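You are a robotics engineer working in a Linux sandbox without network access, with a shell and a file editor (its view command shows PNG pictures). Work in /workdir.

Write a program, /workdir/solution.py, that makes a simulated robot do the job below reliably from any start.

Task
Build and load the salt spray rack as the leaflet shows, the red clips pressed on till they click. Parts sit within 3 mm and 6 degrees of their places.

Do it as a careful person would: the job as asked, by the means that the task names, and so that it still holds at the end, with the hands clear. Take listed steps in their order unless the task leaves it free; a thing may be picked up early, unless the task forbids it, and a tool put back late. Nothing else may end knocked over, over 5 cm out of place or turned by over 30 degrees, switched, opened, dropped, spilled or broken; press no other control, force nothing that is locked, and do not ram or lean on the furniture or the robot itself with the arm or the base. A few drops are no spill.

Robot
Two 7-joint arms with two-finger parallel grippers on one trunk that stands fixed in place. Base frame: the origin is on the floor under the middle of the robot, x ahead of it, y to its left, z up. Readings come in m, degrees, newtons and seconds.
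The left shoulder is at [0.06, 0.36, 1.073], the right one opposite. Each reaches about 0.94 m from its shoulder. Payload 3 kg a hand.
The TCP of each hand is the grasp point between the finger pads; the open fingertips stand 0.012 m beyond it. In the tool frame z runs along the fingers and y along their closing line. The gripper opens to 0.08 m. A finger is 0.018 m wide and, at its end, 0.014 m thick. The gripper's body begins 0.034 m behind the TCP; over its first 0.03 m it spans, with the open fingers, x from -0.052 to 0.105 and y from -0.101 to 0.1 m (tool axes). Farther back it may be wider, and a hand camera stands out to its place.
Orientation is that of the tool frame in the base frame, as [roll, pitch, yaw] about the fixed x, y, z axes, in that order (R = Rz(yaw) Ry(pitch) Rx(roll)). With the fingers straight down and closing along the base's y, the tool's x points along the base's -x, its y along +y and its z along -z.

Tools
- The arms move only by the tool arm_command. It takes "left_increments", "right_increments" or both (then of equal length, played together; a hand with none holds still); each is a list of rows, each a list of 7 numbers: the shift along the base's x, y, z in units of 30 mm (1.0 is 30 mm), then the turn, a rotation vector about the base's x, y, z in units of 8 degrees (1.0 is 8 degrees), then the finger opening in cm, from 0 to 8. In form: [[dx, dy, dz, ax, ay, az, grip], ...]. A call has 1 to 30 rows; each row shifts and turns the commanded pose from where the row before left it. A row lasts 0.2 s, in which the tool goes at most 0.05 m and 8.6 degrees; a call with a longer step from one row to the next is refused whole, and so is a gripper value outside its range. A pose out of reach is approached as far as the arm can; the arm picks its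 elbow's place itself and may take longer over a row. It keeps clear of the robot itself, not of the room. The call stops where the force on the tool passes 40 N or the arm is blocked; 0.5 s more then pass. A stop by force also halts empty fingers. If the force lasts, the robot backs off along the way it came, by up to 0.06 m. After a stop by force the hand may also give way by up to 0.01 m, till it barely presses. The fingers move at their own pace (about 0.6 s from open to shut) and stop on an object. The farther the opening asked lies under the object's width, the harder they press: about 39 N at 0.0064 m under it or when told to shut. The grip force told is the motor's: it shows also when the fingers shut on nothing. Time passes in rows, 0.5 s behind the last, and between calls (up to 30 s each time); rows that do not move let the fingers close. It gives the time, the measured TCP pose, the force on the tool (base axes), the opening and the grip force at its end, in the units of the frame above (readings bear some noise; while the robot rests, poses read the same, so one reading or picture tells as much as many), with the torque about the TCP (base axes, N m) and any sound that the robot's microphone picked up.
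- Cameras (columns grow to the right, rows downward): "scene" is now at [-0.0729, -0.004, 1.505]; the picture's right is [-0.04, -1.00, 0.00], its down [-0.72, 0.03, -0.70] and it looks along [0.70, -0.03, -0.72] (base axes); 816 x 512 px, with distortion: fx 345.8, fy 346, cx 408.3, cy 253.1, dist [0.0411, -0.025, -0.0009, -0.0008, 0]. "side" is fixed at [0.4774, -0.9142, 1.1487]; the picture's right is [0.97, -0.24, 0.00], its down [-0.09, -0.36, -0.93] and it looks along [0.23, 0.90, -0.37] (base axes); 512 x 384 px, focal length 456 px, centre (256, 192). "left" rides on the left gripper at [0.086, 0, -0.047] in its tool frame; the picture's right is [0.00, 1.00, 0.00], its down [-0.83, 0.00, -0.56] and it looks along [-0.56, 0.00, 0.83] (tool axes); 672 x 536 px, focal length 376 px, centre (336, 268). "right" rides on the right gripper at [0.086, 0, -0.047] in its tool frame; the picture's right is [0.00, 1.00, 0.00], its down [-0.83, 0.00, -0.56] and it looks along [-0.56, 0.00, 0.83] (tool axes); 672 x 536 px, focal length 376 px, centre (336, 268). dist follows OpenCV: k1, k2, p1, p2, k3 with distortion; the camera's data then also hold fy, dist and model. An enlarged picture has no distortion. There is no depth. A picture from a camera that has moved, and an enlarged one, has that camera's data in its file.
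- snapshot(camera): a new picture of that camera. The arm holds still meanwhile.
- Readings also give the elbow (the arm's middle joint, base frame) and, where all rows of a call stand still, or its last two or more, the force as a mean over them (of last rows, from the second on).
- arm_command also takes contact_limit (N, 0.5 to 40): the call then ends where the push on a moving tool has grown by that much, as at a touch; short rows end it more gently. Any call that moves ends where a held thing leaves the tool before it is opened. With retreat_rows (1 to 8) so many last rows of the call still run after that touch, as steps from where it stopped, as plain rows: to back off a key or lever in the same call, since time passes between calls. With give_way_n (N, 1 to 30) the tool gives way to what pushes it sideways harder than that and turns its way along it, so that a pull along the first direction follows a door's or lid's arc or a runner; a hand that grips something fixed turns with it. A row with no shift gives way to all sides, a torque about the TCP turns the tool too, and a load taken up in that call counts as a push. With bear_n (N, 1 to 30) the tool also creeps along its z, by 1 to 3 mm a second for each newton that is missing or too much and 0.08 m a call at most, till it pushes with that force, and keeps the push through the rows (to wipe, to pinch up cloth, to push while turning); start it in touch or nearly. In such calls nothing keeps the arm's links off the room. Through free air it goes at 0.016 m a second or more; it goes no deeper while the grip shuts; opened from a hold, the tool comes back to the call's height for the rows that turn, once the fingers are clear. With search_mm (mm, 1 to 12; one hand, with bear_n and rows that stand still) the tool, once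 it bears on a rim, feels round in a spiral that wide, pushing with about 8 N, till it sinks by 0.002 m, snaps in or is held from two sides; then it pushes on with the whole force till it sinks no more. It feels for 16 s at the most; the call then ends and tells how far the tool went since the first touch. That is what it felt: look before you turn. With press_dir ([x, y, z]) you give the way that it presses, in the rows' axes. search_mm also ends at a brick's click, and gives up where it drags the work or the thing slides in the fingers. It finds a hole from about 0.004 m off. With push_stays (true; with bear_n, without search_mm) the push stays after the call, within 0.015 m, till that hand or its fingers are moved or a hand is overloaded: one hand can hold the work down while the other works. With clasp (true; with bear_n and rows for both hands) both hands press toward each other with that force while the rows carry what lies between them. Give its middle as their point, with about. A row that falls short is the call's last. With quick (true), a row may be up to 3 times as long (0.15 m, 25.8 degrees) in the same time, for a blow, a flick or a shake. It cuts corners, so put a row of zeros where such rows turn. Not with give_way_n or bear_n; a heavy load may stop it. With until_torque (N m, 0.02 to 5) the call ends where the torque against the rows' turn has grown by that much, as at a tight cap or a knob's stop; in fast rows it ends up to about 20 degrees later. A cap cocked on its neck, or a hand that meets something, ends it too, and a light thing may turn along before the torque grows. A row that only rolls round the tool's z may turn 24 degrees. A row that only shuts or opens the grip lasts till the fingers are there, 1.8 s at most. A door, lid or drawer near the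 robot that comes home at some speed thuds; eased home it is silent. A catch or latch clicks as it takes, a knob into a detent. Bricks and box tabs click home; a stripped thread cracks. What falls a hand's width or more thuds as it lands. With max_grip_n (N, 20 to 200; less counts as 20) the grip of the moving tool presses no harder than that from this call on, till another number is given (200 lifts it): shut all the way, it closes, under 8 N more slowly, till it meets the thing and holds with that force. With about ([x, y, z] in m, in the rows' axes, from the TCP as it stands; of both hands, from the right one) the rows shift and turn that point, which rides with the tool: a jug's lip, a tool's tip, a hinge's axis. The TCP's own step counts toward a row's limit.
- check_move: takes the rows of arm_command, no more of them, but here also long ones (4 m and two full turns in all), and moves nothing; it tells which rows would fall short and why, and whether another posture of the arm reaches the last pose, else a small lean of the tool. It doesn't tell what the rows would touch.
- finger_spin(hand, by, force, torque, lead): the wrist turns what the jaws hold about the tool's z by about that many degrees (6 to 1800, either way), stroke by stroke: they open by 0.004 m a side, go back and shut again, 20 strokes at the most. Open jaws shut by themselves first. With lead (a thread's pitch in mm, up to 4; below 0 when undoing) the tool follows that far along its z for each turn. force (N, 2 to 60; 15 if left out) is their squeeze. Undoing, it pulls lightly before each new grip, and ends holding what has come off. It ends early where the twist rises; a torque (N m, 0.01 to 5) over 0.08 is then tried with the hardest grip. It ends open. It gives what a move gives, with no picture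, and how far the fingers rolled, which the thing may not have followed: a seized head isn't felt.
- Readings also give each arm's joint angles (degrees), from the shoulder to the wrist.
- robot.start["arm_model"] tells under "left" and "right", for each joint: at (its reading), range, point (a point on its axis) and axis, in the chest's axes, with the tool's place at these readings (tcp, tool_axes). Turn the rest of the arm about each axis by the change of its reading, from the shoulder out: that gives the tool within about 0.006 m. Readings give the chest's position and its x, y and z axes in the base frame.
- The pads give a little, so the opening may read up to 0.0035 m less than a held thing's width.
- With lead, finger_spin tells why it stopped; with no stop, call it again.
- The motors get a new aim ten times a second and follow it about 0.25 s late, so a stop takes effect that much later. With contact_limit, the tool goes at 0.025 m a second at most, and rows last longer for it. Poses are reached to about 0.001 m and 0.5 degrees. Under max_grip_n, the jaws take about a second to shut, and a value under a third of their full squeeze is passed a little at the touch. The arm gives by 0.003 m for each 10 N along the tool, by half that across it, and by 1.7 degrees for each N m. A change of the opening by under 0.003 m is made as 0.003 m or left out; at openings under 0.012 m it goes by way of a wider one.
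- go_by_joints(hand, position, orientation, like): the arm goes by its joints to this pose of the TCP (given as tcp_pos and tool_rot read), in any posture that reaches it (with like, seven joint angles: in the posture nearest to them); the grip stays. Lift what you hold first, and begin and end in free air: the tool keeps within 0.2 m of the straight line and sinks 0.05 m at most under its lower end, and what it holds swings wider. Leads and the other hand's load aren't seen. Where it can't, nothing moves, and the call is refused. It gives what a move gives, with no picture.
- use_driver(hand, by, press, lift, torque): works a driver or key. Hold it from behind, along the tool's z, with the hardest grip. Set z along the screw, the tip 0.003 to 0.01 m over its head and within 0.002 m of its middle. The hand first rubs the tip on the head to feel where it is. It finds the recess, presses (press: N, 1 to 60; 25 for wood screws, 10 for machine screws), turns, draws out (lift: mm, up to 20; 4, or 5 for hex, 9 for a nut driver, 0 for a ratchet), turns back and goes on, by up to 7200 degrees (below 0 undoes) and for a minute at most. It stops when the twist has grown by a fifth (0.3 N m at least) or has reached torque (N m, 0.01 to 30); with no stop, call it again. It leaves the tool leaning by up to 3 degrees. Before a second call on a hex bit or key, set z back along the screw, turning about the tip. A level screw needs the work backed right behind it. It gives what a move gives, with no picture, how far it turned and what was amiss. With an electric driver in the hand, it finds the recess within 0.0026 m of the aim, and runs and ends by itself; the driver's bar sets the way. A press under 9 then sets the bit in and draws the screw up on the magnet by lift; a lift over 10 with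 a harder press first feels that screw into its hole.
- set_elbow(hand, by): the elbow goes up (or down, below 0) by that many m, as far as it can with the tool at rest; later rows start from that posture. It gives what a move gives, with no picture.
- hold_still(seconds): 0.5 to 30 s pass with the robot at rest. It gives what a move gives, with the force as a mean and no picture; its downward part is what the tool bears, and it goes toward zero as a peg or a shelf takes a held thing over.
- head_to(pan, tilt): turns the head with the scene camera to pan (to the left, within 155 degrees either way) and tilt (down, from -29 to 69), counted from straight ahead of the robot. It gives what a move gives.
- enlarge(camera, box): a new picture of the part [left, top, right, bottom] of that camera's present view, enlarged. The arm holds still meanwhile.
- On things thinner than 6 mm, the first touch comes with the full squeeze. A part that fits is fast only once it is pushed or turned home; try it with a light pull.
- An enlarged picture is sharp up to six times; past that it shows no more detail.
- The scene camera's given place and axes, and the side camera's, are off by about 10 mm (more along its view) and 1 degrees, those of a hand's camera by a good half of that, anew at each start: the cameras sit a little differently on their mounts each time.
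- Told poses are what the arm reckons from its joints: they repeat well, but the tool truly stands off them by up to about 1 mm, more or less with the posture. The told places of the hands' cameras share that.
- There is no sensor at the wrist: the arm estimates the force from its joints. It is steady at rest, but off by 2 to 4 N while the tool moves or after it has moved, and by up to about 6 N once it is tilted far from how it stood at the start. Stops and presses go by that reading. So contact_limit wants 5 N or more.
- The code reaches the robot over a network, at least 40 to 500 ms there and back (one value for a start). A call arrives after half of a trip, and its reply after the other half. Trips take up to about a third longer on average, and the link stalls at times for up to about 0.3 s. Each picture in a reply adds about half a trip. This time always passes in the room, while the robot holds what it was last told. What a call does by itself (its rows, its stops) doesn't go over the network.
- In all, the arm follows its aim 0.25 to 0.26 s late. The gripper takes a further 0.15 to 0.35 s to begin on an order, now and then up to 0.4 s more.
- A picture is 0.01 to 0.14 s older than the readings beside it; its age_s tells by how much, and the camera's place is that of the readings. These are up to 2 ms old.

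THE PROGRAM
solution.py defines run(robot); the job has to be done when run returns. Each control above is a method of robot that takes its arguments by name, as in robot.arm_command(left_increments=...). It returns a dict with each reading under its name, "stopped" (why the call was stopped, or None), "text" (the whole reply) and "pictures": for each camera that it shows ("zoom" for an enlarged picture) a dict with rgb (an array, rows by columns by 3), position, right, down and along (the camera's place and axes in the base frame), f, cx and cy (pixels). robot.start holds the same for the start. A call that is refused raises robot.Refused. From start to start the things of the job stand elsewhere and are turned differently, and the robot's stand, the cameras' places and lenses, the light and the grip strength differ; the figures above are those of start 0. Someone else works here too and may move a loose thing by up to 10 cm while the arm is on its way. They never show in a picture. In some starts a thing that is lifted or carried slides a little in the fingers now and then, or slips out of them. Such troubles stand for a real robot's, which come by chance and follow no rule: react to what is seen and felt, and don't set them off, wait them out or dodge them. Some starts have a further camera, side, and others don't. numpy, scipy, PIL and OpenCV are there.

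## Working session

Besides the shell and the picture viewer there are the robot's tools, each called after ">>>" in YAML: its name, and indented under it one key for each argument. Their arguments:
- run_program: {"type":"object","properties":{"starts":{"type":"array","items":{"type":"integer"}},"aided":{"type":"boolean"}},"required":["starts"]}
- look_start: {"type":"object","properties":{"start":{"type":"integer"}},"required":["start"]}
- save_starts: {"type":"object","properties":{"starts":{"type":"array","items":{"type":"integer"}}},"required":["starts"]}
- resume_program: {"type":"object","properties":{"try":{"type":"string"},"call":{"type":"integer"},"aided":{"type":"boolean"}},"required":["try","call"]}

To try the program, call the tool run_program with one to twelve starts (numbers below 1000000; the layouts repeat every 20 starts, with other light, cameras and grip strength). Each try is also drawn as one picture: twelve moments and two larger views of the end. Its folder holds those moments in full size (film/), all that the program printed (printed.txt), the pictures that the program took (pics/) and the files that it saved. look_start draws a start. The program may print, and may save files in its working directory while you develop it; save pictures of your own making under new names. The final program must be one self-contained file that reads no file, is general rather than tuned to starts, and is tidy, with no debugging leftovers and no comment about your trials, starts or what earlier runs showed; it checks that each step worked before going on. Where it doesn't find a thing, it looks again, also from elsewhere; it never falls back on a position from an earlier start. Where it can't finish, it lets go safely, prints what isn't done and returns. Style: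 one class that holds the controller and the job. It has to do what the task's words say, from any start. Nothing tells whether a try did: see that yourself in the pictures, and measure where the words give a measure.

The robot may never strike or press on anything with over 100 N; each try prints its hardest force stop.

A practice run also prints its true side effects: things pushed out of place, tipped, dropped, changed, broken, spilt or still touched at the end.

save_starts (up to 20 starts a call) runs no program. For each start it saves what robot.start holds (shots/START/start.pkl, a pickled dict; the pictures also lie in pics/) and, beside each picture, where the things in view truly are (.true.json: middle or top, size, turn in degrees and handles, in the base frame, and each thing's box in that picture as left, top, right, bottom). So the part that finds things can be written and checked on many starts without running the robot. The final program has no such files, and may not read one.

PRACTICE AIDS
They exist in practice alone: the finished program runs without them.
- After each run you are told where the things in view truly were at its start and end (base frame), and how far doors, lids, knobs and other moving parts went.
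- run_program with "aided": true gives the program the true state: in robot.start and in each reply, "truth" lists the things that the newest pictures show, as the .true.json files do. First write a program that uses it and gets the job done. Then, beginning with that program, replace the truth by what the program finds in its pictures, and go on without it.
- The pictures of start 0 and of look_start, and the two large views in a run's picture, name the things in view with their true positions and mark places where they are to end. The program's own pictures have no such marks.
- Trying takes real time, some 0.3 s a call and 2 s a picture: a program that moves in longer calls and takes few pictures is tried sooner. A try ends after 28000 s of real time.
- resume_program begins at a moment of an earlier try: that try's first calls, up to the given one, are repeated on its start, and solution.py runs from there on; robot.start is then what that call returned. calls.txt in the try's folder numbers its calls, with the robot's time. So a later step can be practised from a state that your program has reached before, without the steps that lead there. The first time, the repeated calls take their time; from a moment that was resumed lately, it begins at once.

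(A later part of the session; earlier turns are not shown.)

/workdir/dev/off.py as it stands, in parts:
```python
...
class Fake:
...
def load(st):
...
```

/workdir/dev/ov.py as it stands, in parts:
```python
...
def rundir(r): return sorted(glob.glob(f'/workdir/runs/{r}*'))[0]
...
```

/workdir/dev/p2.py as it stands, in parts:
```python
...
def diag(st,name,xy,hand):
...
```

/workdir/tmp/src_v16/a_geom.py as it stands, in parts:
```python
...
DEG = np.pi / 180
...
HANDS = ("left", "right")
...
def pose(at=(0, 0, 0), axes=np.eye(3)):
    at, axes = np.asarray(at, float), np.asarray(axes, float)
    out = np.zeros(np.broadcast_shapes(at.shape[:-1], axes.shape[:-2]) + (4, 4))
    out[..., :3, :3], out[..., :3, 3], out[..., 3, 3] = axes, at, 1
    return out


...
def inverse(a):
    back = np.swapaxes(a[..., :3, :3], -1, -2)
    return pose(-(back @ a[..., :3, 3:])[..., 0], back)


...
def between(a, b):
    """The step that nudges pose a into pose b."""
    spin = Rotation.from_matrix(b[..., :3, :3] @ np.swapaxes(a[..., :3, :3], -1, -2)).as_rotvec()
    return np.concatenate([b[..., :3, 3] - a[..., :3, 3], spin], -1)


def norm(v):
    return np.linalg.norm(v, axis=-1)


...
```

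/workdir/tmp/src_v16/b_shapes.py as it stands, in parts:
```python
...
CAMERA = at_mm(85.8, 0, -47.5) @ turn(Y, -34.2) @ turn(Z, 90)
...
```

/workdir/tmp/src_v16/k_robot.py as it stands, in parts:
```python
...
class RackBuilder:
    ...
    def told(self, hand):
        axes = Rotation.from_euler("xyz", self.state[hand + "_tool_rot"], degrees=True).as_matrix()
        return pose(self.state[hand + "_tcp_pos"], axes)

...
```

View /workdir/tmp/a.png

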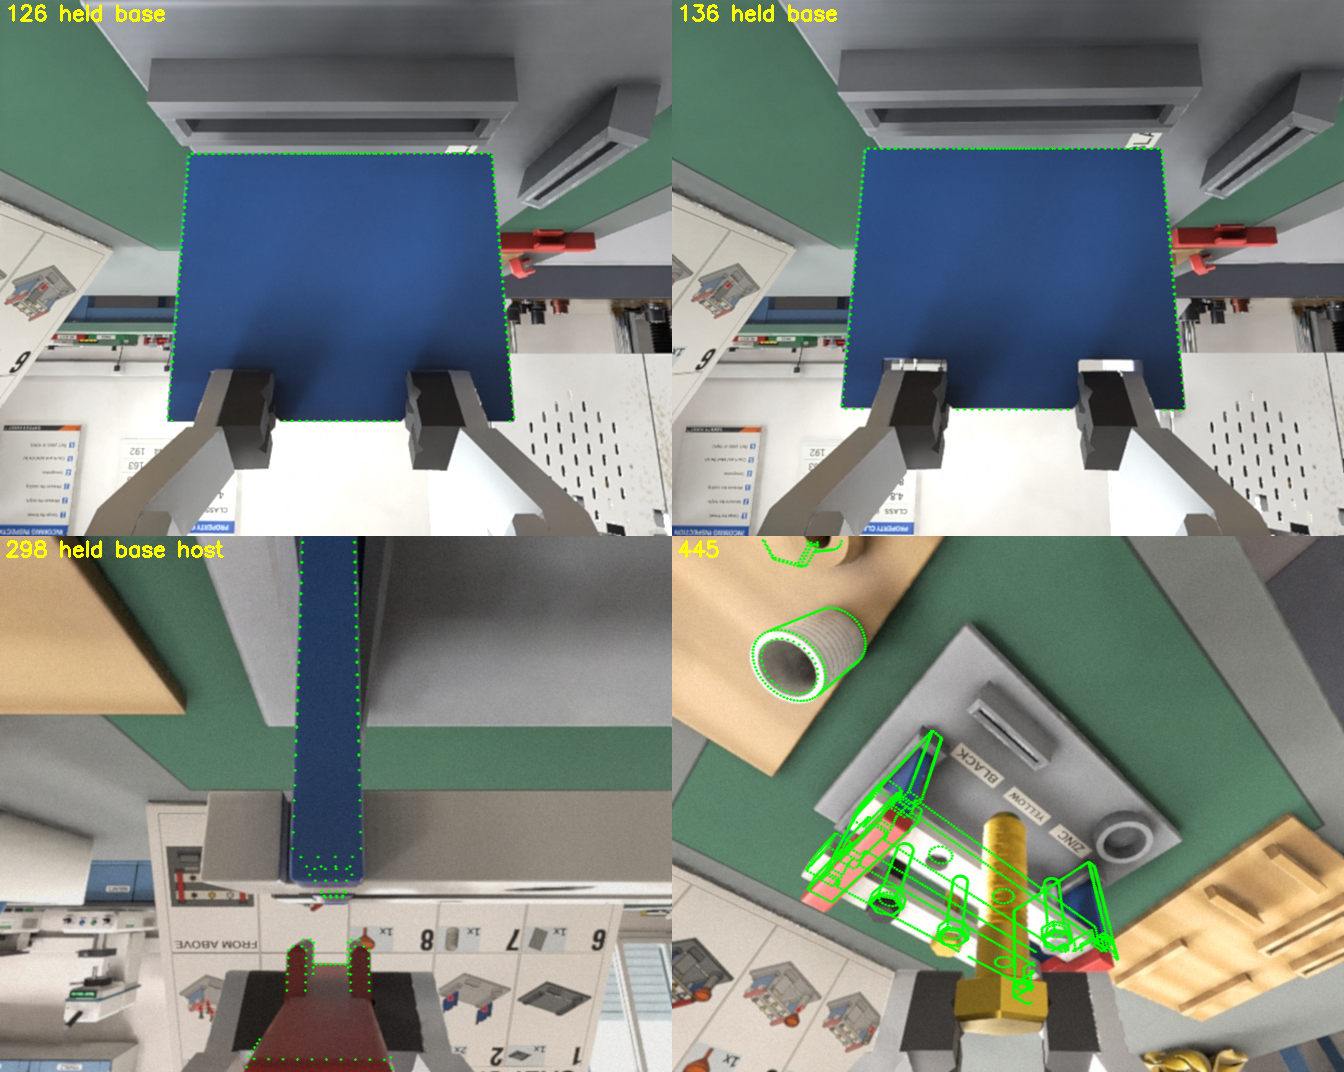

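```bash
cd /workdir/dev; cat > t72.py <<'EOF'
from ck import *
import sys
for r in sys.argv[1:]:
    run=rundir(r); out=[]; last=None
    for n in sorted(int(os.path.basename(f)[1:-4]) for f in glob.glob(run+'/v*.pkl')):
        d=pickle.load(open(f'{run}/v{n}.pkl','rb'))
        t=[p for k,p,i in d['things'] if k=='base']
        if not t: continue
        p=t[0]; v=np.r_[p[:3,3]*1000,between(np.eye(4),p)[3:]/DEG]
        if last is None or np.abs(v-last).max()>0.8: out.append('%d%s:%s'%(n,d['hand'][0],' '.join('%.1f'%x for x in v))); last=v
    print(r,' | '.join(out))
EOF
OMP_NUM_THREADS=1 python t72.py 043_start194 043_start195 043_start198; grep -n "^zoom" ../runs/043_*/log.txt; sed -n 1,224p ../src/c_vision.py
```

```text
043_start194 42l:790.4 49.9 738.6 0.0 -0.0 -0.1 | 100l:790.5 49.9 739.8 0.1 -0.0 -0.1 | 128r:790.4 48.8 739.9 0.1 0.0 -0.2 | 136r:790.0 51.3 739.9 0.1 0.0 -0.8 | 145r:791.5 46.8 739.0 0.1 0.0 -0.2 | 172r:787.5 50.2 737.5 0.2 0.0 -0.1 | 202l:789.2 51.4 737.7 0.1 0.1 -0.1 | 206l:790.3 50.1 739.5 0.1 0.1 -0.0 | 303l:794.3 49.8 739.2 0.1 0.2 -0.0 | 310l:795.2 49.5 739.1 0.1 0.1 -0.1 | 316l:794.3 49.4 739.3 0.2 0.0 -0.1 | 319l:793.8 48.6 739.1 0.2 -0.1 -0.0 | 381l:793.6 49.9 739.0 0.2 -0.2 0.0 | 396l:791.4 50.0 739.9 0.1 -0.3 -0.0 | 413r:788.8 48.3 738.2 -0.0 -0.2 -0.4 | 416r:788.0 47.7 738.0 0.0 -0.2 -0.4 | 428r:787.8 48.9 736.7 0.1 -0.2 -0.4 | 433l:788.3 49.8 736.3 0.1 -0.2 -0.5 | 450l:791.7 49.9 738.7 0.0 0.0 0.1 | 463r:791.9 51.1 738.7 0.1 -0.0 0.0 | 477r:788.7 49.0 737.9 0.1 -0.1 0.0 | 517l:791.2 49.2 737.8 0.2 -0.1 0.0 | 525l:791.8 50.0 738.0 0.2 -0.1 0.1 | 535r:791.7 49.5 738.9 0.3 -0.2 0.0 | 548r:787.6 50.1 737.2 0.3 -0.2 0.3 | 565r:788.1 50.3 736.4 0.1 -0.3 0.3 | 596r:789.4 49.9 735.8 0.1 -0.4 0.3
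043_start195 45l:740.5 0.8 739.4 -0.0 -0.0 0.1 | 58l:739.6 0.7 739.9 0.0 0.0 0.1 | 193r:741.2 -0.1 740.1 0.1 0.1 0.2 | 213l:739.0 0.0 740.8 0.1 0.1 0.1 | 218r:739.8 0.6 740.7 0.2 0.1 0.1 | 230r:741.5 0.3 740.6 0.0 0.0 0.1 | 280l:740.0 1.3 740.0 0.0 -0.0 -0.0 | 303r:741.6 0.2 740.0 0.0 -0.0 0.0
043_start198 41r:789.1 -100.1 739.6 -0.0 0.0 -0.1 | 67r:788.2 -99.8 739.7 -0.0 0.0 -0.0 | 85l:789.9 -100.0 739.7 -0.0 0.0 -0.1 | 205r:788.0 -99.8 739.8 0.0 0.1 -0.0 | 238l:789.7 -100.3 739.9 0.0 0.0 -0.1 | 269r:788.4 -99.4 739.3 0.0 0.1 -0.1 | 285r:786.9 -99.5 739.8 0.0 -0.0 -0.1 | 313r:787.8 -99.6 740.2 0.1 -0.1 -0.1 | 360r:787.6 -100.0 739.4 0.2 -0.0 -0.1 | 424r:788.7 -99.9 739.2 0.0 -0.1 -0.0 | 464r:787.8 -100.2 739.2 0.1 -0.0 -0.0
../runs/043_start190/log.txt:40:zoom [np.float64(-0.14), np.float64(0.15)] [740.2  50.3 739.4] [-0. -0. -0.]
../runs/043_start191/log.txt:42:zoom [np.float64(0.03), np.float64(-0.08)] [789.9  99.3 739.2] [-0.  0. -0.]
../runs/043_start192/log.txt:39:zoom [np.float64(-0.01), np.float64(0.11)] [7.406e+02 4.000e-01 7.397e+02] [-0.  -0.  -0.1]
../runs/043_start193/log.txt:40:zoom [np.float64(0.04), np.float64(-0.1)] [740.2 -50.3 739.4] [ 0.  0. -0.]
../runs/043_start194/log.txt:38:zoom [np.float64(0.58), np.float64(0.65)] [790.4  49.9 738.6] [ 0.  -0.  -0.1]
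../runs/043_start195/log.txt:41:zoom [np.float64(0.05), np.float64(-0.02)] [740.5   0.8 739.4] [-0.  -0.   0.1]
../runs/043_start196/log.txt:48:zoom [np.float64(0.1), np.float64(-0.14)] [791.1 -50.4 739.5] [-0. -0.  0.]
../runs/043_start197/log.txt:39:zoom [np.float64(0.2), np.float64(0.11)] [790.3 100.1 739.6] [-0. -0.  0.]
../runs/043_start198/log.txt:39:zoom [np.float64(-0.17), np.float64(-0.06)] [ 789.1 -100.1  739.6] [-0.   0.  -0.1]
../runs/043_start199/log.txt:42:zoom [np.float64(-0.18), np.float64(0.01)] [741.1  50.3 739.4] [0.  0.  0.1]


# ---------------------------------------------------------------------------------------------
# Pictures: fitting the edges of a shape
# ---------------------------------------------------------------------------------------------

def make_lens(grey):
    """How a camera differs from what is told of it: its pose on its mount, the share by which its
    focal length is longer, and the colour in which it shows grey."""
    return Record(pose=np.eye(4), zoom=0.0, grey=grey)


def corrected(view):
    """Sets a view's camera from what is told of it and what has been learnt."""
    view.camera, view.f = view.told @ view.lens.pose @ view.sway.pose, view.told_f * (1 + view.lens.zoom)
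    return view


def make_view(picture, lens):
    """A picture with its camera's pose and the strength of its edges in every direction."""
    axes = np.array([picture["right"], picture["down"], picture["along"]]).T
    told = pose(picture["position"], Rotation.from_matrix(axes).as_matrix())
    rgb = cv2.GaussianBlur(picture["rgb"].astype(np.float32), (0, 0), 1.0)
    light = np.log(rgb + 40)
    gx, gy = (cv2.Sobel(light, cv2.CV_32F, *d, scale=1 / 8) for d in ((1, 0), (0, 1)))
    slant = np.dstack([(gx * gx - gy * gy).sum(2), 2 * (gx * gy).sum(2)])
    noise = np.sqrt(np.percentile(norm(slant[::3, ::3]), 40))
    return corrected(Record(rgb=rgb.round().astype(np.uint8), slant=slant, faint=max(0.008, 3 * noise), fingers=[],
                            told=told, told_f=picture["f"], lens=lens, sway=Record(pose=np.eye(4)),
                            centre=np.array([picture["cx"], picture["cy"]]) - 0.5, size=np.array(rgb.shape[1::-1])))


def project(view, points):
    """Pixels and depths of points."""
    local = (points - view.camera[:3, 3]) @ view.camera[:3, :3]
    depth = np.maximum(local[..., 2], 0.01)
    return local[..., :2] / depth[..., None] * view.f + view.centre, depth


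def in_frame(view, pixels, border=3):
    return ((pixels > border) & (pixels < view.size - 1 - border)).all(-1)


def sample(image, pixels):
    """Values of an image at a two-dimensional array of pixels; zero outside."""
    return cv2.remap(image, pixels.astype(np.float32), None, cv2.INTER_LINEAR)


def pick(image, pixels):
    """Values of an image at any array of pixels; zero outside."""
    flat = pixels.reshape(-1, 2)
    values = sample(image, np.resize(flat, (len(flat) // 2000 + 1, 2000, 2)))
    return values.reshape(-1, *image.shape[2:])[:len(flat)].reshape(pixels.shape[:-1] + image.shape[2:])


def seen_edges(view, form, where, others=()):
    """The points on the edges of a shape that a view shows, with their normals in the picture."""
    edges, eye = form.edges, view.camera[:3, 3]
    sight = unit(carry(inverse(where), eye) - edges.at)
    c1, c2 = (sight * edges.n1).sum(1), (sight * edges.n2).sum(1)
    rim = c1 * c2 < 0
    keep = np.flatnonzero((rim | edges.sharp & (np.maximum(c1, c2) > 0.15))
                          & (np.abs((sight * edges.along).sum(1)) < 0.95))
    points = carry(where, edges.at[keep])
    show = in_frame(view, project(view, points)[0])
    show &= ~hidden(points, eye, [Record(shape=form, pose=where)], -0.03 * MM)
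    show &= ~hidden(points, eye, others, 0.3 * MM) & ~hidden(points, eye, view.fingers, 1.2 * MM)
    keep, points = keep[show], points[show]
    pixels, depth = project(view, points)
    along = unit(project(view, points + 0.1 * MM * edges.along[keep] @ where[:3, :3].T)[0] - pixels)
    return Record(at=edges.at[keep], pixels=pixels, normal=along[:, ::-1] * (1, -1),
                  scale=view.f / depth, rim=rim[keep])


def find_edges(view, seen, reach):
    """For each point, the strongest edges across it within reach: offsets in pixels, and trust."""
    span = int(np.clip(reach * seen.scale.mean(), 4, 90))
    steps = np.arange(-span, span + 1)
    nx, ny = seen.normal.T[:, :, None]
    line = seen.pixels[:, None] + steps[:, None] * seen.normal[:, None]
    side = (seen.normal[:, ::-1] * (1, -1))[:, None]
    slant = np.mean([sample(view.slant, line + k * side) for k in (-2, 0, 2)], 0)
    power = np.sqrt(np.maximum(slant[..., 0] * (nx * nx - ny * ny) + slant[..., 1] * 2 * nx * ny, 0))
    before, here, after = power[:, :-2], power[:, 1:-1], power[:, 2:]
    peaks = np.where((here >= before) & (here > after) & (here > view.faint), here, 0)
    best = np.argsort(-peaks, 1)[:, :5]
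    before, here, after, peaks = (np.take_along_axis(a, best, 1) for a in (before, here, after, peaks))
    offsets = steps[1:-1][best] + (after - before) / np.maximum(4 * here - 2 * before - 2 * after, 1e-9)
    return np.where(peaks > 0, offsets, 1e3), peaks / (peaks + 4 * view.faint)


def edge_terms(view, seen, found, where, blur):
    """Residuals of a shape's edge points, their weights, and how they follow a shift of the points."""
    offsets, trust = found
    points = carry(where, seen.at)
    pixels, depth = project(view, points)
    misses = offsets - ((pixels - seen.pixels) * seen.normal).sum(1)[:, None]
    sigma = np.maximum(blur * seen.scale, 0.8)
    votes = trust * np.exp(-0.5 * (misses / sigma[:, None]) ** 2)
    best = votes.argmax(1)[:, None]
    miss, vote = (np.take_along_axis(a, best, 1)[:, 0] for a in (misses, votes))
    pull = np.c_[seen.normal * view.f, -((pixels - view.centre) * seen.normal).sum(1)] / depth[:, None]
    return points, miss, vote / (votes.sum(1) + 0.15) / sigma ** 2, pull @ view.camera[:3, :3].T


def errors(shift, spin):
    """Expected errors in mm and degrees, as a slack for a fit."""
    return np.r_[np.multiply(shift, MM), np.multiply(spin, DEG)]


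def fit(views, form, start, reach, others=(), slack=None, about=None):
    """The pose near start at which a shape's edges best meet those of the views.

    slack holds the expected errors of start, as a shift and a turn in the frame about, or in its
    own. Returns the pose and the share of the visible edges that the pictures confirm."""
    slack = np.repeat([2 * reach, 0.3], 3) if slack is None else np.asarray(slack)
    about, lever = start if about is None else about, np.eye(6)
    lever[:3, 3:] = np.cross(np.eye(3), start[:3, 3] - about[:3, 3])
    hold = np.kron(np.eye(2), about[:3, :3].T) @ lever / slack[:, None]
    where = start
    while True:
        looks = [(v, seen_edges(v, form, where, others)) for v in views]
        looks = [(v, s, find_edges(v, s, reach)) for v, s in looks if len(s.at) > 5]
        if not looks:
            return start, 0.0
        for blur in reach * np.array([0.6, 0.5, 0.4, 0.3, 0.25]):
            matrix, vector = hold.T @ hold, hold.T @ hold @ between(where, start)
            for view, seen, found in looks:
                points, miss, weight, pull = edge_terms(view, seen, found, where, blur)
                slope = np.c_[pull, np.cross(points - where[:3, 3], pull)]
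                weight = weight * min(1, 40 / len(weight))
                matrix += slope.T @ (slope * weight[:, None])
                vector += slope.T @ (miss * weight)
            where = nudged(where, np.linalg.solve(matrix, vector))
        if reach < 1.5 * MM:
            return where, support(views, form, where, others)
        reach *= 0.55


def tally(views, form, where, others):
    """How many of a shape's visible edge points have an edge of the picture right beside them, of how many."""
    hits, count = 0, 0
    for view in views:
        seen = seen_edges(view, form, where, others)
        if len(seen.at) > 5:
            offsets, _ = find_edges(view, seen, 1.5 * MM)
            weight = np.where(seen.rim, 1, 0.4)
            hits += weight @ (np.abs(offsets).min(1) < np.maximum(0.7 * MM * seen.scale, 1.2))
            count += weight.sum()
    return hits, count


def support(views, form, where, others=()):
    """The share of a shape's visible edges that the pictures confirm."""
    hits, count = tally(views, form, where, others)
    return hits / (count + 10)


def merit(views, form, where, others):
    """How much of the pictures a pose explains. Of two well supported poses, the one that hides
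    edges which are there to be seen has less."""
    hits, count = tally(views, form, where, others)
    return hits - 0.4 * count


def adjust(views, things, reaches, pad_views=()):
    """Moves some level things, the cameras on their mounts and each single view a little, and tunes the
    focal lengths, till the things' edges meet those of the views and the pads' edges those of the pad views."""
    pads = Record(shape=OPEN_PADS, pose=np.eye(4))
    pairs = [(v, t, [o for o in things if o is not t]) for v, t in product(views, things)
             if norm(v.told[:3, 3] - t.pose[:3, 3]) < 0.6] + [(v, pads, []) for v in pad_views]
    unknowns = {id(t): (t, t.pose, (0.05, 0.05, 0.7 * MM, 1e-4, 1e-4, 0.3)) for t in things}
    for view in views:
        unknowns[id(view.lens)] = view.lens, np.eye(4), np.repeat([10 * MM, 0.7 * DEG], 3)
        unknowns[id(view.sway)] = view.sway, np.eye(4), np.repeat([0.6 * MM, 0.1 * DEG], 3)
    slots = {key: 6 * i + np.arange(6) for i, key in enumerate(unknowns)}
    lenses = {id(view.lens): view.lens for view in views}
    zoom_slots = {key: 6 * len(slots) + i for i, key in enumerate(lenses)}
    hold = np.concatenate([*(slack for _, _, slack in unknowns.values()), [0.01] * len(lenses)]) ** -2
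    for reach in np.array(reaches) * MM:
        looks = [(v, t, seen_edges(v, t.shape, t.pose, others)) for v, t, others in pairs]
        looks = [(v, t, s, find_edges(v, s, reach)) for v, t, s in looks if len(s.at) > 5]
        for blur in reach * np.array([0.6, 0.45, 0.35, 0.25]):
            matrix = np.diag(hold)
            vector = hold * np.concatenate([*(between(u.pose, start) for u, start, _ in unknowns.values()),
                                            [-lens.zoom for lens in lenses.values()]])
            for view, thing, seen, found in looks:
                leeway, axes = min(blur / 4, 0.5 * MM) if thing is pads else blur, view.told[:3, :3]
                points, miss, weight, pull = edge_terms(view, seen, found, thing.pose, leeway)
                by_thing = np.c_[pull, np.cross(points - thing.pose[:3, 3], pull)]
                by_camera = -np.c_[pull @ axes, np.cross(points - view.camera[:3, 3], pull) @ axes]
                movers = (thing, by_thing), (view.lens, by_camera), (view.sway, by_camera)
                moved = [(u, s) for u, s in movers if id(u) in slots]
                columns = np.hstack([*(slots[id(u)] for u, _ in moved), zoom_slots[id(view.lens)]])
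                slope = np.column_stack([*(s for _, s in moved), ((seen.pixels - view.centre) * seen.normal).sum(1)])
                weight = weight * min(1, 40 / len(weight))
                matrix[np.ix_(columns, columns)] += slope.T @ (slope * weight[:, None])
                vector[columns] += slope.T @ (miss * weight)
            steps = np.linalg.solve(matrix, vector)
            for key, (unknown, _, _) in unknowns.items():
                unknown.pose = nudged(unknown.pose, steps[slots[key]])
            for key, lens in lenses.items():
                lens.zoom += steps[zoom_slots[key]]
            for view in [*views, *pad_views]:
                corrected(view)


def pad_view(views):
    """What one camera's views with the fingers wide open have in common, in the tool's frame.
    Shifts the camera on its mount to where the pads fit it best."""
    lens = views[0].lens
    view = Record(**{**vars(views[0]), "slant": np.median([v.slant for v in views], 0), "fingers": [],
                     "told": CAMERA, "camera": CAMERA, "sway": Record(pose=np.eye(4))})
    seen = seen_edges(view, OPEN_PADS, np.eye(4))
    shifts, scores = np.mgrid[-16:16:0.4, -16:16:0.4, -32:32:0.8].reshape(3, -1).T * MM, []
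    nx, ny = seen.normal[::2].T
    for some in np.array_split(shifts @ CAMERA[:3, :3].T, 80):
        slant = pick(view.slant, project(view, seen.at[::2] - some[:, None])[0])
        power = np.sqrt(np.maximum(slant[..., 0] * (nx * nx - ny * ny) + slant[..., 1] * 2 * nx * ny, 0))
        scores.append((power / (power + 0.05)).mean(1))
    lens.pose = pose(shifts[np.concatenate(scores).argmax()])
    for each in [view, *views]:
        corrected(each)
    return view
```

```bash
cd /workdir; grep -H "^zoom" runs/04[0-3]_*/log.txt runs/03[6-9]_*/log.txt | sed 's/np.float64//g; s/runs\///; s/\/log.txt:zoom//' | awk '{gsub(/[\[\]\(\),]/," "); printf "%s %s %s z=%s | ", $1,$2,$3,$6} NR%4==0{print ""}'; echo
```

```text
040_start159 0.08 -0.07 z=739.9 | 040_start164 -0.1 -0.05 z=739.4 | 040_start165 -0.24 0.17 z=7.386e+02 | 040_start166 -0.08 0.18 z=7.390e+02 | 
040_start167 0.11 -0.07 z=7.397e+02 | 040_start168 -0.11 0.03 z=7.394e+02 | 040_start175 -0.09 -0.01 z=7.399e+02 | 040_start176 -0.04 0.01 z=739.3 | 
041_start160 -0.06 0.18 z=739.5 | 041_start161 0.0 -0.05 z=739.5 | 041_start162 0.03 -0.09 z=739.7 | 041_start163 0.14 -0.25 z=739.2 | 
041_start169 -0.0 -0.03 z=739.3 | 041_start171 -0.23 0.18 z=739.8 | 041_start172 -0.14 -0.06 z=739.1 | 041_start173 0.11 -0.13 z=739.6 | 
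041_start174 0.12 -0.06 z=739.8 | 041_start178 -0.27 0.12 z=739.5 | 042_start180 -0.01 0.23 z=739.1 | 042_start181 0.14 -0.03 z=739.3 | 
042_start182 -0.07 0.12 z=739.3 | 042_start183 -0.13 -0.07 z=7.392e+02 | 042_start184 -0.05 0.08 z=739.7 | 042_start185 -0.12 -0.02 z=7.396e+02 | 
042_start186 0.06 0.03 z=7.393e+02 | 042_start187 0.05 -0.2 z=7.396e+02 | 042_start188 -0.17 0.01 z=739.4 | 042_start189 0.07 -0.04 z=739.2 | 
043_start190 -0.14 0.15 z=739.4 | 043_start191 0.03 -0.08 z=739.2 | 043_start192 -0.01 0.11 z=7.397e+02 | 043_start193 0.04 -0.1 z=739.4 | 
043_start194 0.58 0.65 z=738.6 | 043_start195 0.05 -0.02 z=739.4 | 043_start196 0.1 -0.14 z=739.5 | 043_start197 0.2 0.11 z=739.6 | 
043_start198 -0.17 -0.06 z=739.6 | 043_start199 -0.18 0.01 z=739.4 | 
```

```bash
cd /workdir/dev; grep -l "adjust(" t*.py | tail -5; cat ov.py; cat p1.py; sed -n 1,42p ../runs/043_start194/log.txt | grep -v "n=" | cut -c1-150
```

```text
t18.py
t51.py
t53.py
t54.py
t9.py
"""ov.py RUN n1 n2 ... : overlays of logged views"""
from off import *
KINDS={k.name:k for k in BOARDS+CLUTTER+PARTS+[RACK_BASE]}
def getview(run,n):
    while not os.path.exists(f"{run}/v{n}.pkl"): n+=1
    d=pickle.load(open(f'{run}/v{n}.pkl','rb')); rgb=cv2.imread(f'{run}/v{n}.png')[...,::-1].copy()
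    v=make_view(dict(d['pic'],rgb=rgb),Record(**{'zoom':0.0,**d['lenses'][d['hand']]})); v.raw=rgb
    v.fingers=[Record(shape=FINGER,pose=p) for p in d['fingers']]
    things=[Record(kind=KINDS[k],shape=KINDS[k].shape,pose=p,seat=s) for k,p,s in d['things']]
    fits=[]
    if os.path.exists(f'{run}/v{n}.fits'):
        with open(f'{run}/v{n}.fits','rb') as f:
            while True:
                try: fits.append(pickle.load(f))
                except EOFError: break
    return v,d,things,fits
def rundir(r): return sorted(glob.glob(f'/workdir/runs/{r}*'))[0]
if __name__=='__main__':
    run=rundir(sys.argv[1]); ims=[]
    for n in sys.argv[2:]:
        v,d,things,fits=getview(run,int(n))
        im=draw(S,v,[(KINDS[k].shape,p) for w,k,p in fits if w!='base'] if fits else [(t.shape,t.pose) for t in things if not t.kind.fixture])
        cv2.putText(im,n+' '+' '.join(w for w,_,_ in fits),(5,20),0,0.7,(0,255,255),2); ims.append(im)
    tile(ims,3 if len(ims)>4 else 2,'/workdir/tmp/a.png',0.75 if len(ims)>4 else 1)
from off import *
def light(st):
    d=pickle.load(open(f'/workdir/shots/{st}/start.pkl','rb'))
    b=RackBuilder(Fake(d)); restore(b,st); b.bench=b.base.pose[2,3]
    H=height_map([t for t in b.things if t.kind.fixture],b.bench)
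    for t in b.things:
        if not t.kind.fixture: t.pose=settled(t.kind,t.pose,H)
    return b
def desc(p):
    return 'c%.0f l%.0f%s%s'%(p.cost,norm(lean_and_twist(p.tool)[0])/DEG,' give%s'%p.give if p.give else '',' lift%.0f'%(p.lift*1000) if p.lift>0.001 else '')
def fmt(d): return '%s %s'%(np.round(d[:2]*1000),np.round(d[5]/DEG))
def rel(b,p): return '(%d,%d)'%tuple(np.round(carry(inverse(b.base.pose),p)[:2]*1000))
def simulate(b,limit=12,steps=STEPS):
    """plays the job's planning without a robot"""
    b.search=lambda kind:None
    for step in steps:
        for n in range(4*len(step)+4):
            seats=b.open_seats(step)
            if not seats: break
            t0=time.process_time()
            try: p=b.choose(seats)
            except Stuck as e:
                print('  NO PLAN',e,[np.round(t.pose[:3,3],3) for k,s in seats[:1] for t in b.loose(k)],flush=True)
                k,s=seats[0]
                if not b.loose(k): b.add(k,np.eye(4))
                t=b.loose(k)[0]; t.pose=b.base.pose@s; t.seat=s; continue
            t=p.thing; k=t.kind
            if p.act.__name__=='drag':
                r=come_to_rest(b.room(t),t,p).pose
                print('  DRAG',k.name,p.hand,rel(b,middle_of(t)),'at',rel(b,p.tool[:3,3]),'c%.0f'%p.cost,np.round(p.stroke*1000),fmt(between(t.pose,r)),'l%.0f (%.0fs)'%(norm(lean_and_twist(p.tool)[0])/DEG,time.process_time()-t0),flush=True); t.pose=r; continue
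            txt='%s %s up%.1f %s'%(p.hand[0],rel(b,middle_of(t)),t.pose[2,2],desc(p))
            if p.act.__name__=='swing':
                pv=pose((p.tool@PAD)[:3,3]); t.pose=pv@turn(Z,p.give[1])@inverse(pv)@t.pose; print('  SWING',k.name,txt); continue
            tw=t.pose@k.twins[p.twin]
            inhand=inverse(pose(Z*p.lift)@tw@k.grips.tools[p.grip])@tw
            if p.give: inhand=inverse(p.tool)@tw
            held=Record(hand=p.hand,thing=t,pose=inhand,grip=p.grip)
            q=plan_putting(b.arms,make_room(b.others(t),b.base.pose),held,None if p.seat is None else b.base.pose@p.seat)
            if not q: print('  NO PUT',k.name,txt); break
            t.pose=q.goal
            txt+=' -> %s %s'%('seat' if q.seated else 'park%s up%.1f'%(rel(b,middle_of(t)),q.goal[2,2]),desc(q))
            if q.seated: t.seat=p.seat
            if p.cost>limit or q.cost>limit or not q.seated: print('  %-7s'%k.name[:7],txt,'(%.0fs)'%(time.process_time()-t0),flush=True)
        else: print('  LOOP',step[0][0].name)
if __name__=='__main__':
  for st in map(int,sys.argv[1:]):
    b=light(st); print("start",st); simulate(b,steps=[STEPS[int(i)] for i in os.environ.get("ST","013456")])
  #5 look l off [ 0.1 -0.1  0.3] [-0. -0. -0.]
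  #7 look l off [ 0.3 -0.6  1.1] [-0.1  0.1  0.1]
  #9 look l off [ 0.3 -0.4 -0. ] [-0.  0.  0.]
  #11 look l off [ 0.1 -0.5  0.5] [-0.1 -0.  -0. ]
  #13 look l off [ 0.3 -0.4  0.2] [-0.  0.  0.]
  #15 look l off [ 0.3 -0.2  0.1] [ 0.   0.  -0.1]
  #17 look l off [ 0.  -0.1  0.2] [-0.   0.  -0.1]
  #19 look l off [ 0.1 -0.2 -0.2] [-0.   0.1 -0. ]
  #23 look r off [-1.4  2.6 -0.9] [ 0.1 -0.  -0. ]
  #25 look r off [-3.4 -0.2 -2.2] [-0.  0. -0.]
  #27 look r off [ 0.6 -3.1 -1.7] [ 0.   0.1 -0. ]
  #29 look r off [ 2.5  0.6 -0.5] [ 0.1  0.1 -0. ]
  #31 look r off [ 2.6  0.1 -0.6] [ 0.  0. -0.]
  #33 look r off [ 2.7  0.1 -1.2] [-0.1  0.   0. ]
  #35 look r off [-2.1 -2.9 -2.1] [-0.   0.   0.1]
  #37 look r off [-2.9  0.6 -2. ] [-0.1  0.   0.1]
survey done, missing []
zoom [np.float64(0.58), np.float64(0.65)] [790.4  49.9 738.6] [ 0.  -0.  -0.1]
CHECKPOINT 37
TAKE left cheek cost 2.5 lean 20 give 0 lift 0.0 open 16 at [0.685 0.362 0.808]
```

```bash
cd /workdir/dev; cat > t73.py <<'EOF'
from ck import *
import sys
for run in sorted(sum((glob.glob('/workdir/runs/%s*'%r) for r in sys.argv[1:]),[])):
    rows={h:[] for h in HANDS}
    for n in sorted(int(os.path.basename(f)[1:-4]) for f in glob.glob(run+'/v*.pkl'))[:70]:
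        d=pickle.load(open(f'{run}/v{n}.pkl','rb')); p=d['pic']; h=d['hand']
        R=np.array([p['right'],p['down'],p['along']]).T@CAMERA[:3,:3].T
        rows[h].append((R,d['offsets'][h][:3]))
    out=os.path.basename(run); big=0
    for h in HANDS:
        if len(rows[h])<6: continue
        A=np.concatenate([np.c_[R,np.eye(3)] for R,o in rows[h]]); y=np.concatenate([o for R,o in rows[h]])
        x=np.linalg.lstsq(A,y,rcond=None)[0]; big=max(big,np.abs(x[:3]).max())
        out+='  %s tool %s base %s rms %.2f'%(h[0],np.round(x[:3]*1000,1),np.round(x[3:]*1000,1),1000*np.std(A@x-y))
    if big>0.0007 or os.environ.get('ALL'): print(out)
EOF
ALL=1 OMP_NUM_THREADS=1 python t73.py 043; echo; OMP_NUM_THREADS=1 python t73.py 02 03 040 041 042 2>&1 | tail -30
```

```text
043_start190  l tool [-0.1  0.1 -0.1] base [ 0.3 -0.2  0.1] rms 0.18  r tool [-0.  0.  0.] base [-0.7  0.   0. ] rms 0.19
043_start191  l tool [-0.1 -0.1  0.1] base [ 0.2 -0.3  0.3] rms 0.18  r tool [-0.1 -0.2  0.1] base [-0.8 -0.2  0. ] rms 0.18
043_start192  l tool [-0.1 -0.   0.1] base [ 0.4 -0.2  0.3] rms 0.23  r tool [-0. -0.  0.] base [-0.8 -0.3  0.2] rms 0.17
043_start193  l tool [-0.1  0.1  0.1] base [0.4 0.3 0.4] rms 0.21  r tool [-0.   0.1  0.1] base [-0.4 -0.9  0.2] rms 0.16
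043_start194  l tool [-0.  0.  0.] base [ 0.2 -0.1  0.2] rms 0.22  r tool [2.8 0.  2. ] base [-0.6 -0.4  0.1] rms 0.20
043_start195  l tool [-0.1  0.   0.1] base [-0.5 -0.1  0.4] rms 0.16  r tool [-0.1  0.1 -0.1] base [ 0.5  1.1 -0.1] rms 0.15
043_start196  l tool [-0.  -0.   0.1] base [-0.3  0.2  0.3] rms 0.17  r tool [-0.1 -0.   0.2] base [0.8 0.1 0.2] rms 0.14
043_start197  l tool [-0.  0.  0.] base [0.2 0.2 0.2] rms 0.18  r tool [-0.   0.   0.2] base [ 0.3 -0.6  0.3] rms 0.19
043_start198  l tool [-0.  -0.1  0.2] base [ 0.3 -0.2  0.4] rms 0.16  r tool [-0.1 -0.  -0.1] base [-1.  -0.4 -0. ] rms 0.18
043_start199  l tool [-0.1  0.1  0.1] base [-0.2  0.3  0.3] rms 0.17  r tool [-0.   0.1  0.2] base [0.6 0.4 0.2] rms 0.19

036_start151  l tool [-0.7  0.1  1. ] base [ 0.5 -0.   0.3] rms 0.16  r tool [-0.1  0.1  0.1] base [-0.5 -0.7  0.1] rms 0.14
037_start149  l tool [-2.9 -0.   4.4] base [ 0.  -0.2  0.3] rms 0.18  r tool [-0.  -0.1  0.2] base [-0.8  0.3  0.2] rms 0.15
037_start158  l tool [-0. -0.  0.] base [0.3 0.1 0.2] rms 0.18  r tool [-1.5  0.   2.1] base [-0.4 -0.6  0. ] rms 0.18
```

```bash
cd /workdir/dev; cat > t74.py <<'EOF'
from ck import *
for f in sorted(glob.glob('/workdir/shots/*/start.pkl'))[:24]:
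    d=pickle.load(open(f,'rb')); b=RackBuilder(Fake(d)); out=f.split('/')[3]
    for h in HANDS:
        p=d['pictures'][h]; C=pose(p['position'],np.array([p['right'],p['down'],p['along']]).T)
        m=inverse(b.told(h))@C; out+='  %s %s %s'%(h[0],np.round((m[:3,3]-CAMERA[:3,3])*1000,2),np.round(between(CAMERA,m)[3:]/DEG,2))
    print(out)
print(d.keys()); print(d['pictures']['left'].keys()); print(d['text'][:1500] if 'text' in d else '')
EOF
OMP_NUM_THREADS=1 python t74.py; grep -n "CAMERA" ../src/*.py | cut -c1-170
```

```text
0  l [ 0.62 -0.32 -0.15] [ 0.01 -0.06 -0.06]  r [-0.3  1.2 -0. ] [ 0.04 -0.01 -0.03]
1  l [ 0.08 -0.55 -0.35] [-0.05  0.07 -0.04]  r [0.5 0.8 0. ] [-0.07  0.1   0.03]
10  l [ 0.5 -0.3 -0.1] [ 0.07 -0.   -0.16]  r [0.7 0.6 0.4] [ 0.07 -0.03 -0.12]
11  l [ 0.3  -0.35 -0.1 ] [ 0.01 -0.02  0.09]  r [0.1 0.8 0.3] [-0.02 -0.01  0.  ]
12  l [ 0.2 -0.1 -0.4] [-0.   -0.05 -0.02]  r [-0.1   0.93  0.  ] [ 0.07 -0.04 -0.02]
13  l [-0.58  0.05 -0.25] [-0.02  0.03 -0.02]  r [ 0.32 -1.   -0.05] [-0.    0.04  0.06]
14  l [-0.18 -0.25 -0.25] [ 0.07  0.03 -0.04]  r [ 0.32  0.33 -0.25] [0.09 0.02 0.02]
15  l [-0.1  0.4 -0.2] [ 0.05 -0.04 -0.03]  r [-0.8 -0.3  0.1] [ 0.06 -0.05  0.02]
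16  l [ 0.5  0.5 -0.4] [-0.09 -0.04  0.  ]  r [-1.   0.   0.5] [-0.08 -0.04  0.01]
17  l [-0.3  0.2 -0.2] [-0.02 -0.03 -0.01]  r [ 0.18 -0.82  0.35] [-0.07  0.   -0.06]
18  l [-0.3  -0.05 -0.2 ] [-0.11  0.02  0.02]  r [ 0.6 -0.6 -0.1] [-0.1   0.04  0.04]
19  l [-0.18  0.05 -0.05] [-0.02 -0.03 -0.06]  r [ 0.08 -0.93 -0.15] [-0.01 -0.06 -0.05]
2  l [-0.  -0.5  0. ] [ 0.05 -0.06  0.04]  r [ 0.6  0.4 -0.1] [ 0.03 -0.02  0.06]
3  l [-0.3 -0.6 -0.3] [ 0.01 -0.03  0.08]  r [ 0.7 -0.5  0.1] [ 0.04 -0.06  0.07]
4  l [ 0.3   0.03 -0.1 ] [-0.08  0.01  0.04]  r [-0.63  0.35  0.1 ] [-0.03  0.    0.07]
5  l [ 0.28  0.   -0.15] [-0.07 -0.08  0.02]  r [-0.8  0.8 -0.2] [-0.04 -0.01  0.01]
6  l [ 0.1  0.7 -0.1] [-0.05 -0.03 -0.02]  r [-0.5 -0.6  0. ] [-0.   -0.   -0.03]
7  l [-0.22 -0.3  -0.25] [-0.02  0.04  0.04]  r [0.62 0.25 0.15] [ 0.03  0.08 -0.01]
8  l [-0.   0.  -0.3] [-0.01 -0.05  0.1 ]  r [-0.98  0.65  0.05] [-0.02 -0.09  0.11]
9  l [-0.4 -0.1  0.1] [-0.06 -0.02  0.02]  r [ 0.9 -0.6  0.4] [-0.07 -0.05  0.03]
dict_keys(['stopped', 'text', 'time', 'left_tcp_pos', 'left_tool_rot', 'left_wrist_force', 'left_torque', 'left_opening', 'left_grasp_force', 'left_joint angles', 'left_elbow', 'right_tcp_pos', 'right_tool_rot', 'right_wrist_force', 'right_torque', 'right_opening', 'right_grasp_force', 'right_joint angles', 'right_elbow', 'chest position', 'chest axes', 'head pan, tilt', 'pictures', 'arm_model'])
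dict_keys(['position', 'right', 'down', 'along', 'f', 'cx', 'cy', 'age_s', 'rgb'])
time: 0.0
left_tcp_pos: [0.5295, 0.1431, 1.0865]
left_tool_rot: [180.0, 0.0, -180.0]
left_wrist_force: [0.0, 0.0, 0.0]
left_torque: [0.0, 0.0, 0.0]
left_opening: 0.0799
left_grasp_force: 0.2
left_joint angles: [19.7, -5.9, 5.0, 123.1, 0.6, 62.8, 24.4]
left_elbow: [0.1039, 0.3371, 1.3962]
right_tcp_pos: [0.5286, -0.2499, 1.0609]
right_tool_rot: [-180.0, 0.0, 180.0]
right_wrist_force: [0.0, 0.0, 0.0]
right_torque: [0.0, 0.0, 0.0]
right_opening: 0.0799
right_grasp_force: 0.1
right_joint angles: [6.4, -10.7, 6.6, 132.2, 1.4, 58.3, 12.1]
right_elbow: [0.0811, -0.3483, 1.399]
chest position: [0.0, 0.0001, 1.0731]
chest axes: [[1.0, 0.0, 0.0], [0.0, 1.0, 0.0], [0.0, 0.0, 1.0]]
head pan, tilt: [2.4, 43.4]
../src/b_shapes.py:87:CAMERA = at_mm(85.8, 0, -47.5) @ turn(Y, -34.2) @ turn(Z, 90)
../src/c_vision.py:213:                     "told": CAMERA, "camera": CAMERA, "sway": Record(pose=np.eye(4))})
../src/c_vision.py:217:    for some in np.array_split(shifts @ CAMERA[:3, :3].T, 80):
../src/h_plan.py:124:    sight = np.linspace(seat[:3, 3], (options.tool @ CAMERA)[:, :3, 3], 20, axis=1)
../src/k_robot.py:207:            whole = Record(camera=self.tool(hand) @ CAMERA @ lens.pose, f=self.focals[hand], centre=size / 2)
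../src/k_robot.py:213:        self.offsets[hand] = between(self.told(hand), view.told @ inverse(CAMERA))
../src/k_robot.py:222:        tools = eyes @ inverse(CAMERA)
```

>>> save_starts:
  starts: [194,149,158]

```text
shots/194: start.pkl, pics/000_scene.true.json, pics/000_right.true.json, pics/000_left.true.json, pics/000_side.true.json
shots/149: start.pkl, pics/000_scene.true.json, pics/000_right.true.json, pics/000_left.true.json, pics/000_side.true.json
shots/158: start.pkl, pics/000_scene.true.json, pics/000_right.true.json, pics/000_left.true.json, pics/000_side.true.json
```

```bash
cd /workdir/dev; cat > t75.py <<'EOF'
from ck import *
import sys
res=[]
for run in sorted(sum((glob.glob('/workdir/runs/%s*'%r) for r in sys.argv[1:]),[])):
    rows={h:[] for h in HANDS}
    for n in sorted(int(os.path.basename(f)[1:-4]) for f in glob.glob(run+'/v*.pkl'))[:16]:
        d=pickle.load(open(f'{run}/v{n}.pkl','rb')); p=d['pic']; h=d['hand']
        R=np.array([p['right'],p['down'],p['along']]).T@CAMERA[:3,:3].T
        rows[h].append((R,d['offsets'][h][:3]))
    for h in HANDS:
        r=rows[h][:4]
        if len(r)<4: continue
        A=np.concatenate([np.c_[R,np.eye(3)] for R,o in r]); y=np.concatenate([o for R,o in r])
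        x=np.linalg.solve(A.T@A+np.diag([0.005]*3+[0.15]*3),A.T@y)[:3]*1000
        if norm(x)>0.8: print(os.path.basename(run),h,np.round(x,1))
        else: res.append(x)
res=np.array(res); print(len(res),res.mean(0),res.std(0),np.percentile(norm(res),[50,90,99]))
EOF
OMP_NUM_THREADS=1 python t75.py 036 037 038 039 04
```

```text
036_start151 left [-0.7  0.1  1.2]
036_start152 right [-0.1  0.1  0.9]
037_start149 left [-3.  -0.   4.5]
037_start158 right [-1.5  0.   1.6]
043_start194 right [2.9 0.  1.8]
100 [-0.0535841  -0.00185474  0.0209127 ] [0.09472184 0.13481237 0.22782425] [0.2446289  0.39945716 0.60223678]
```

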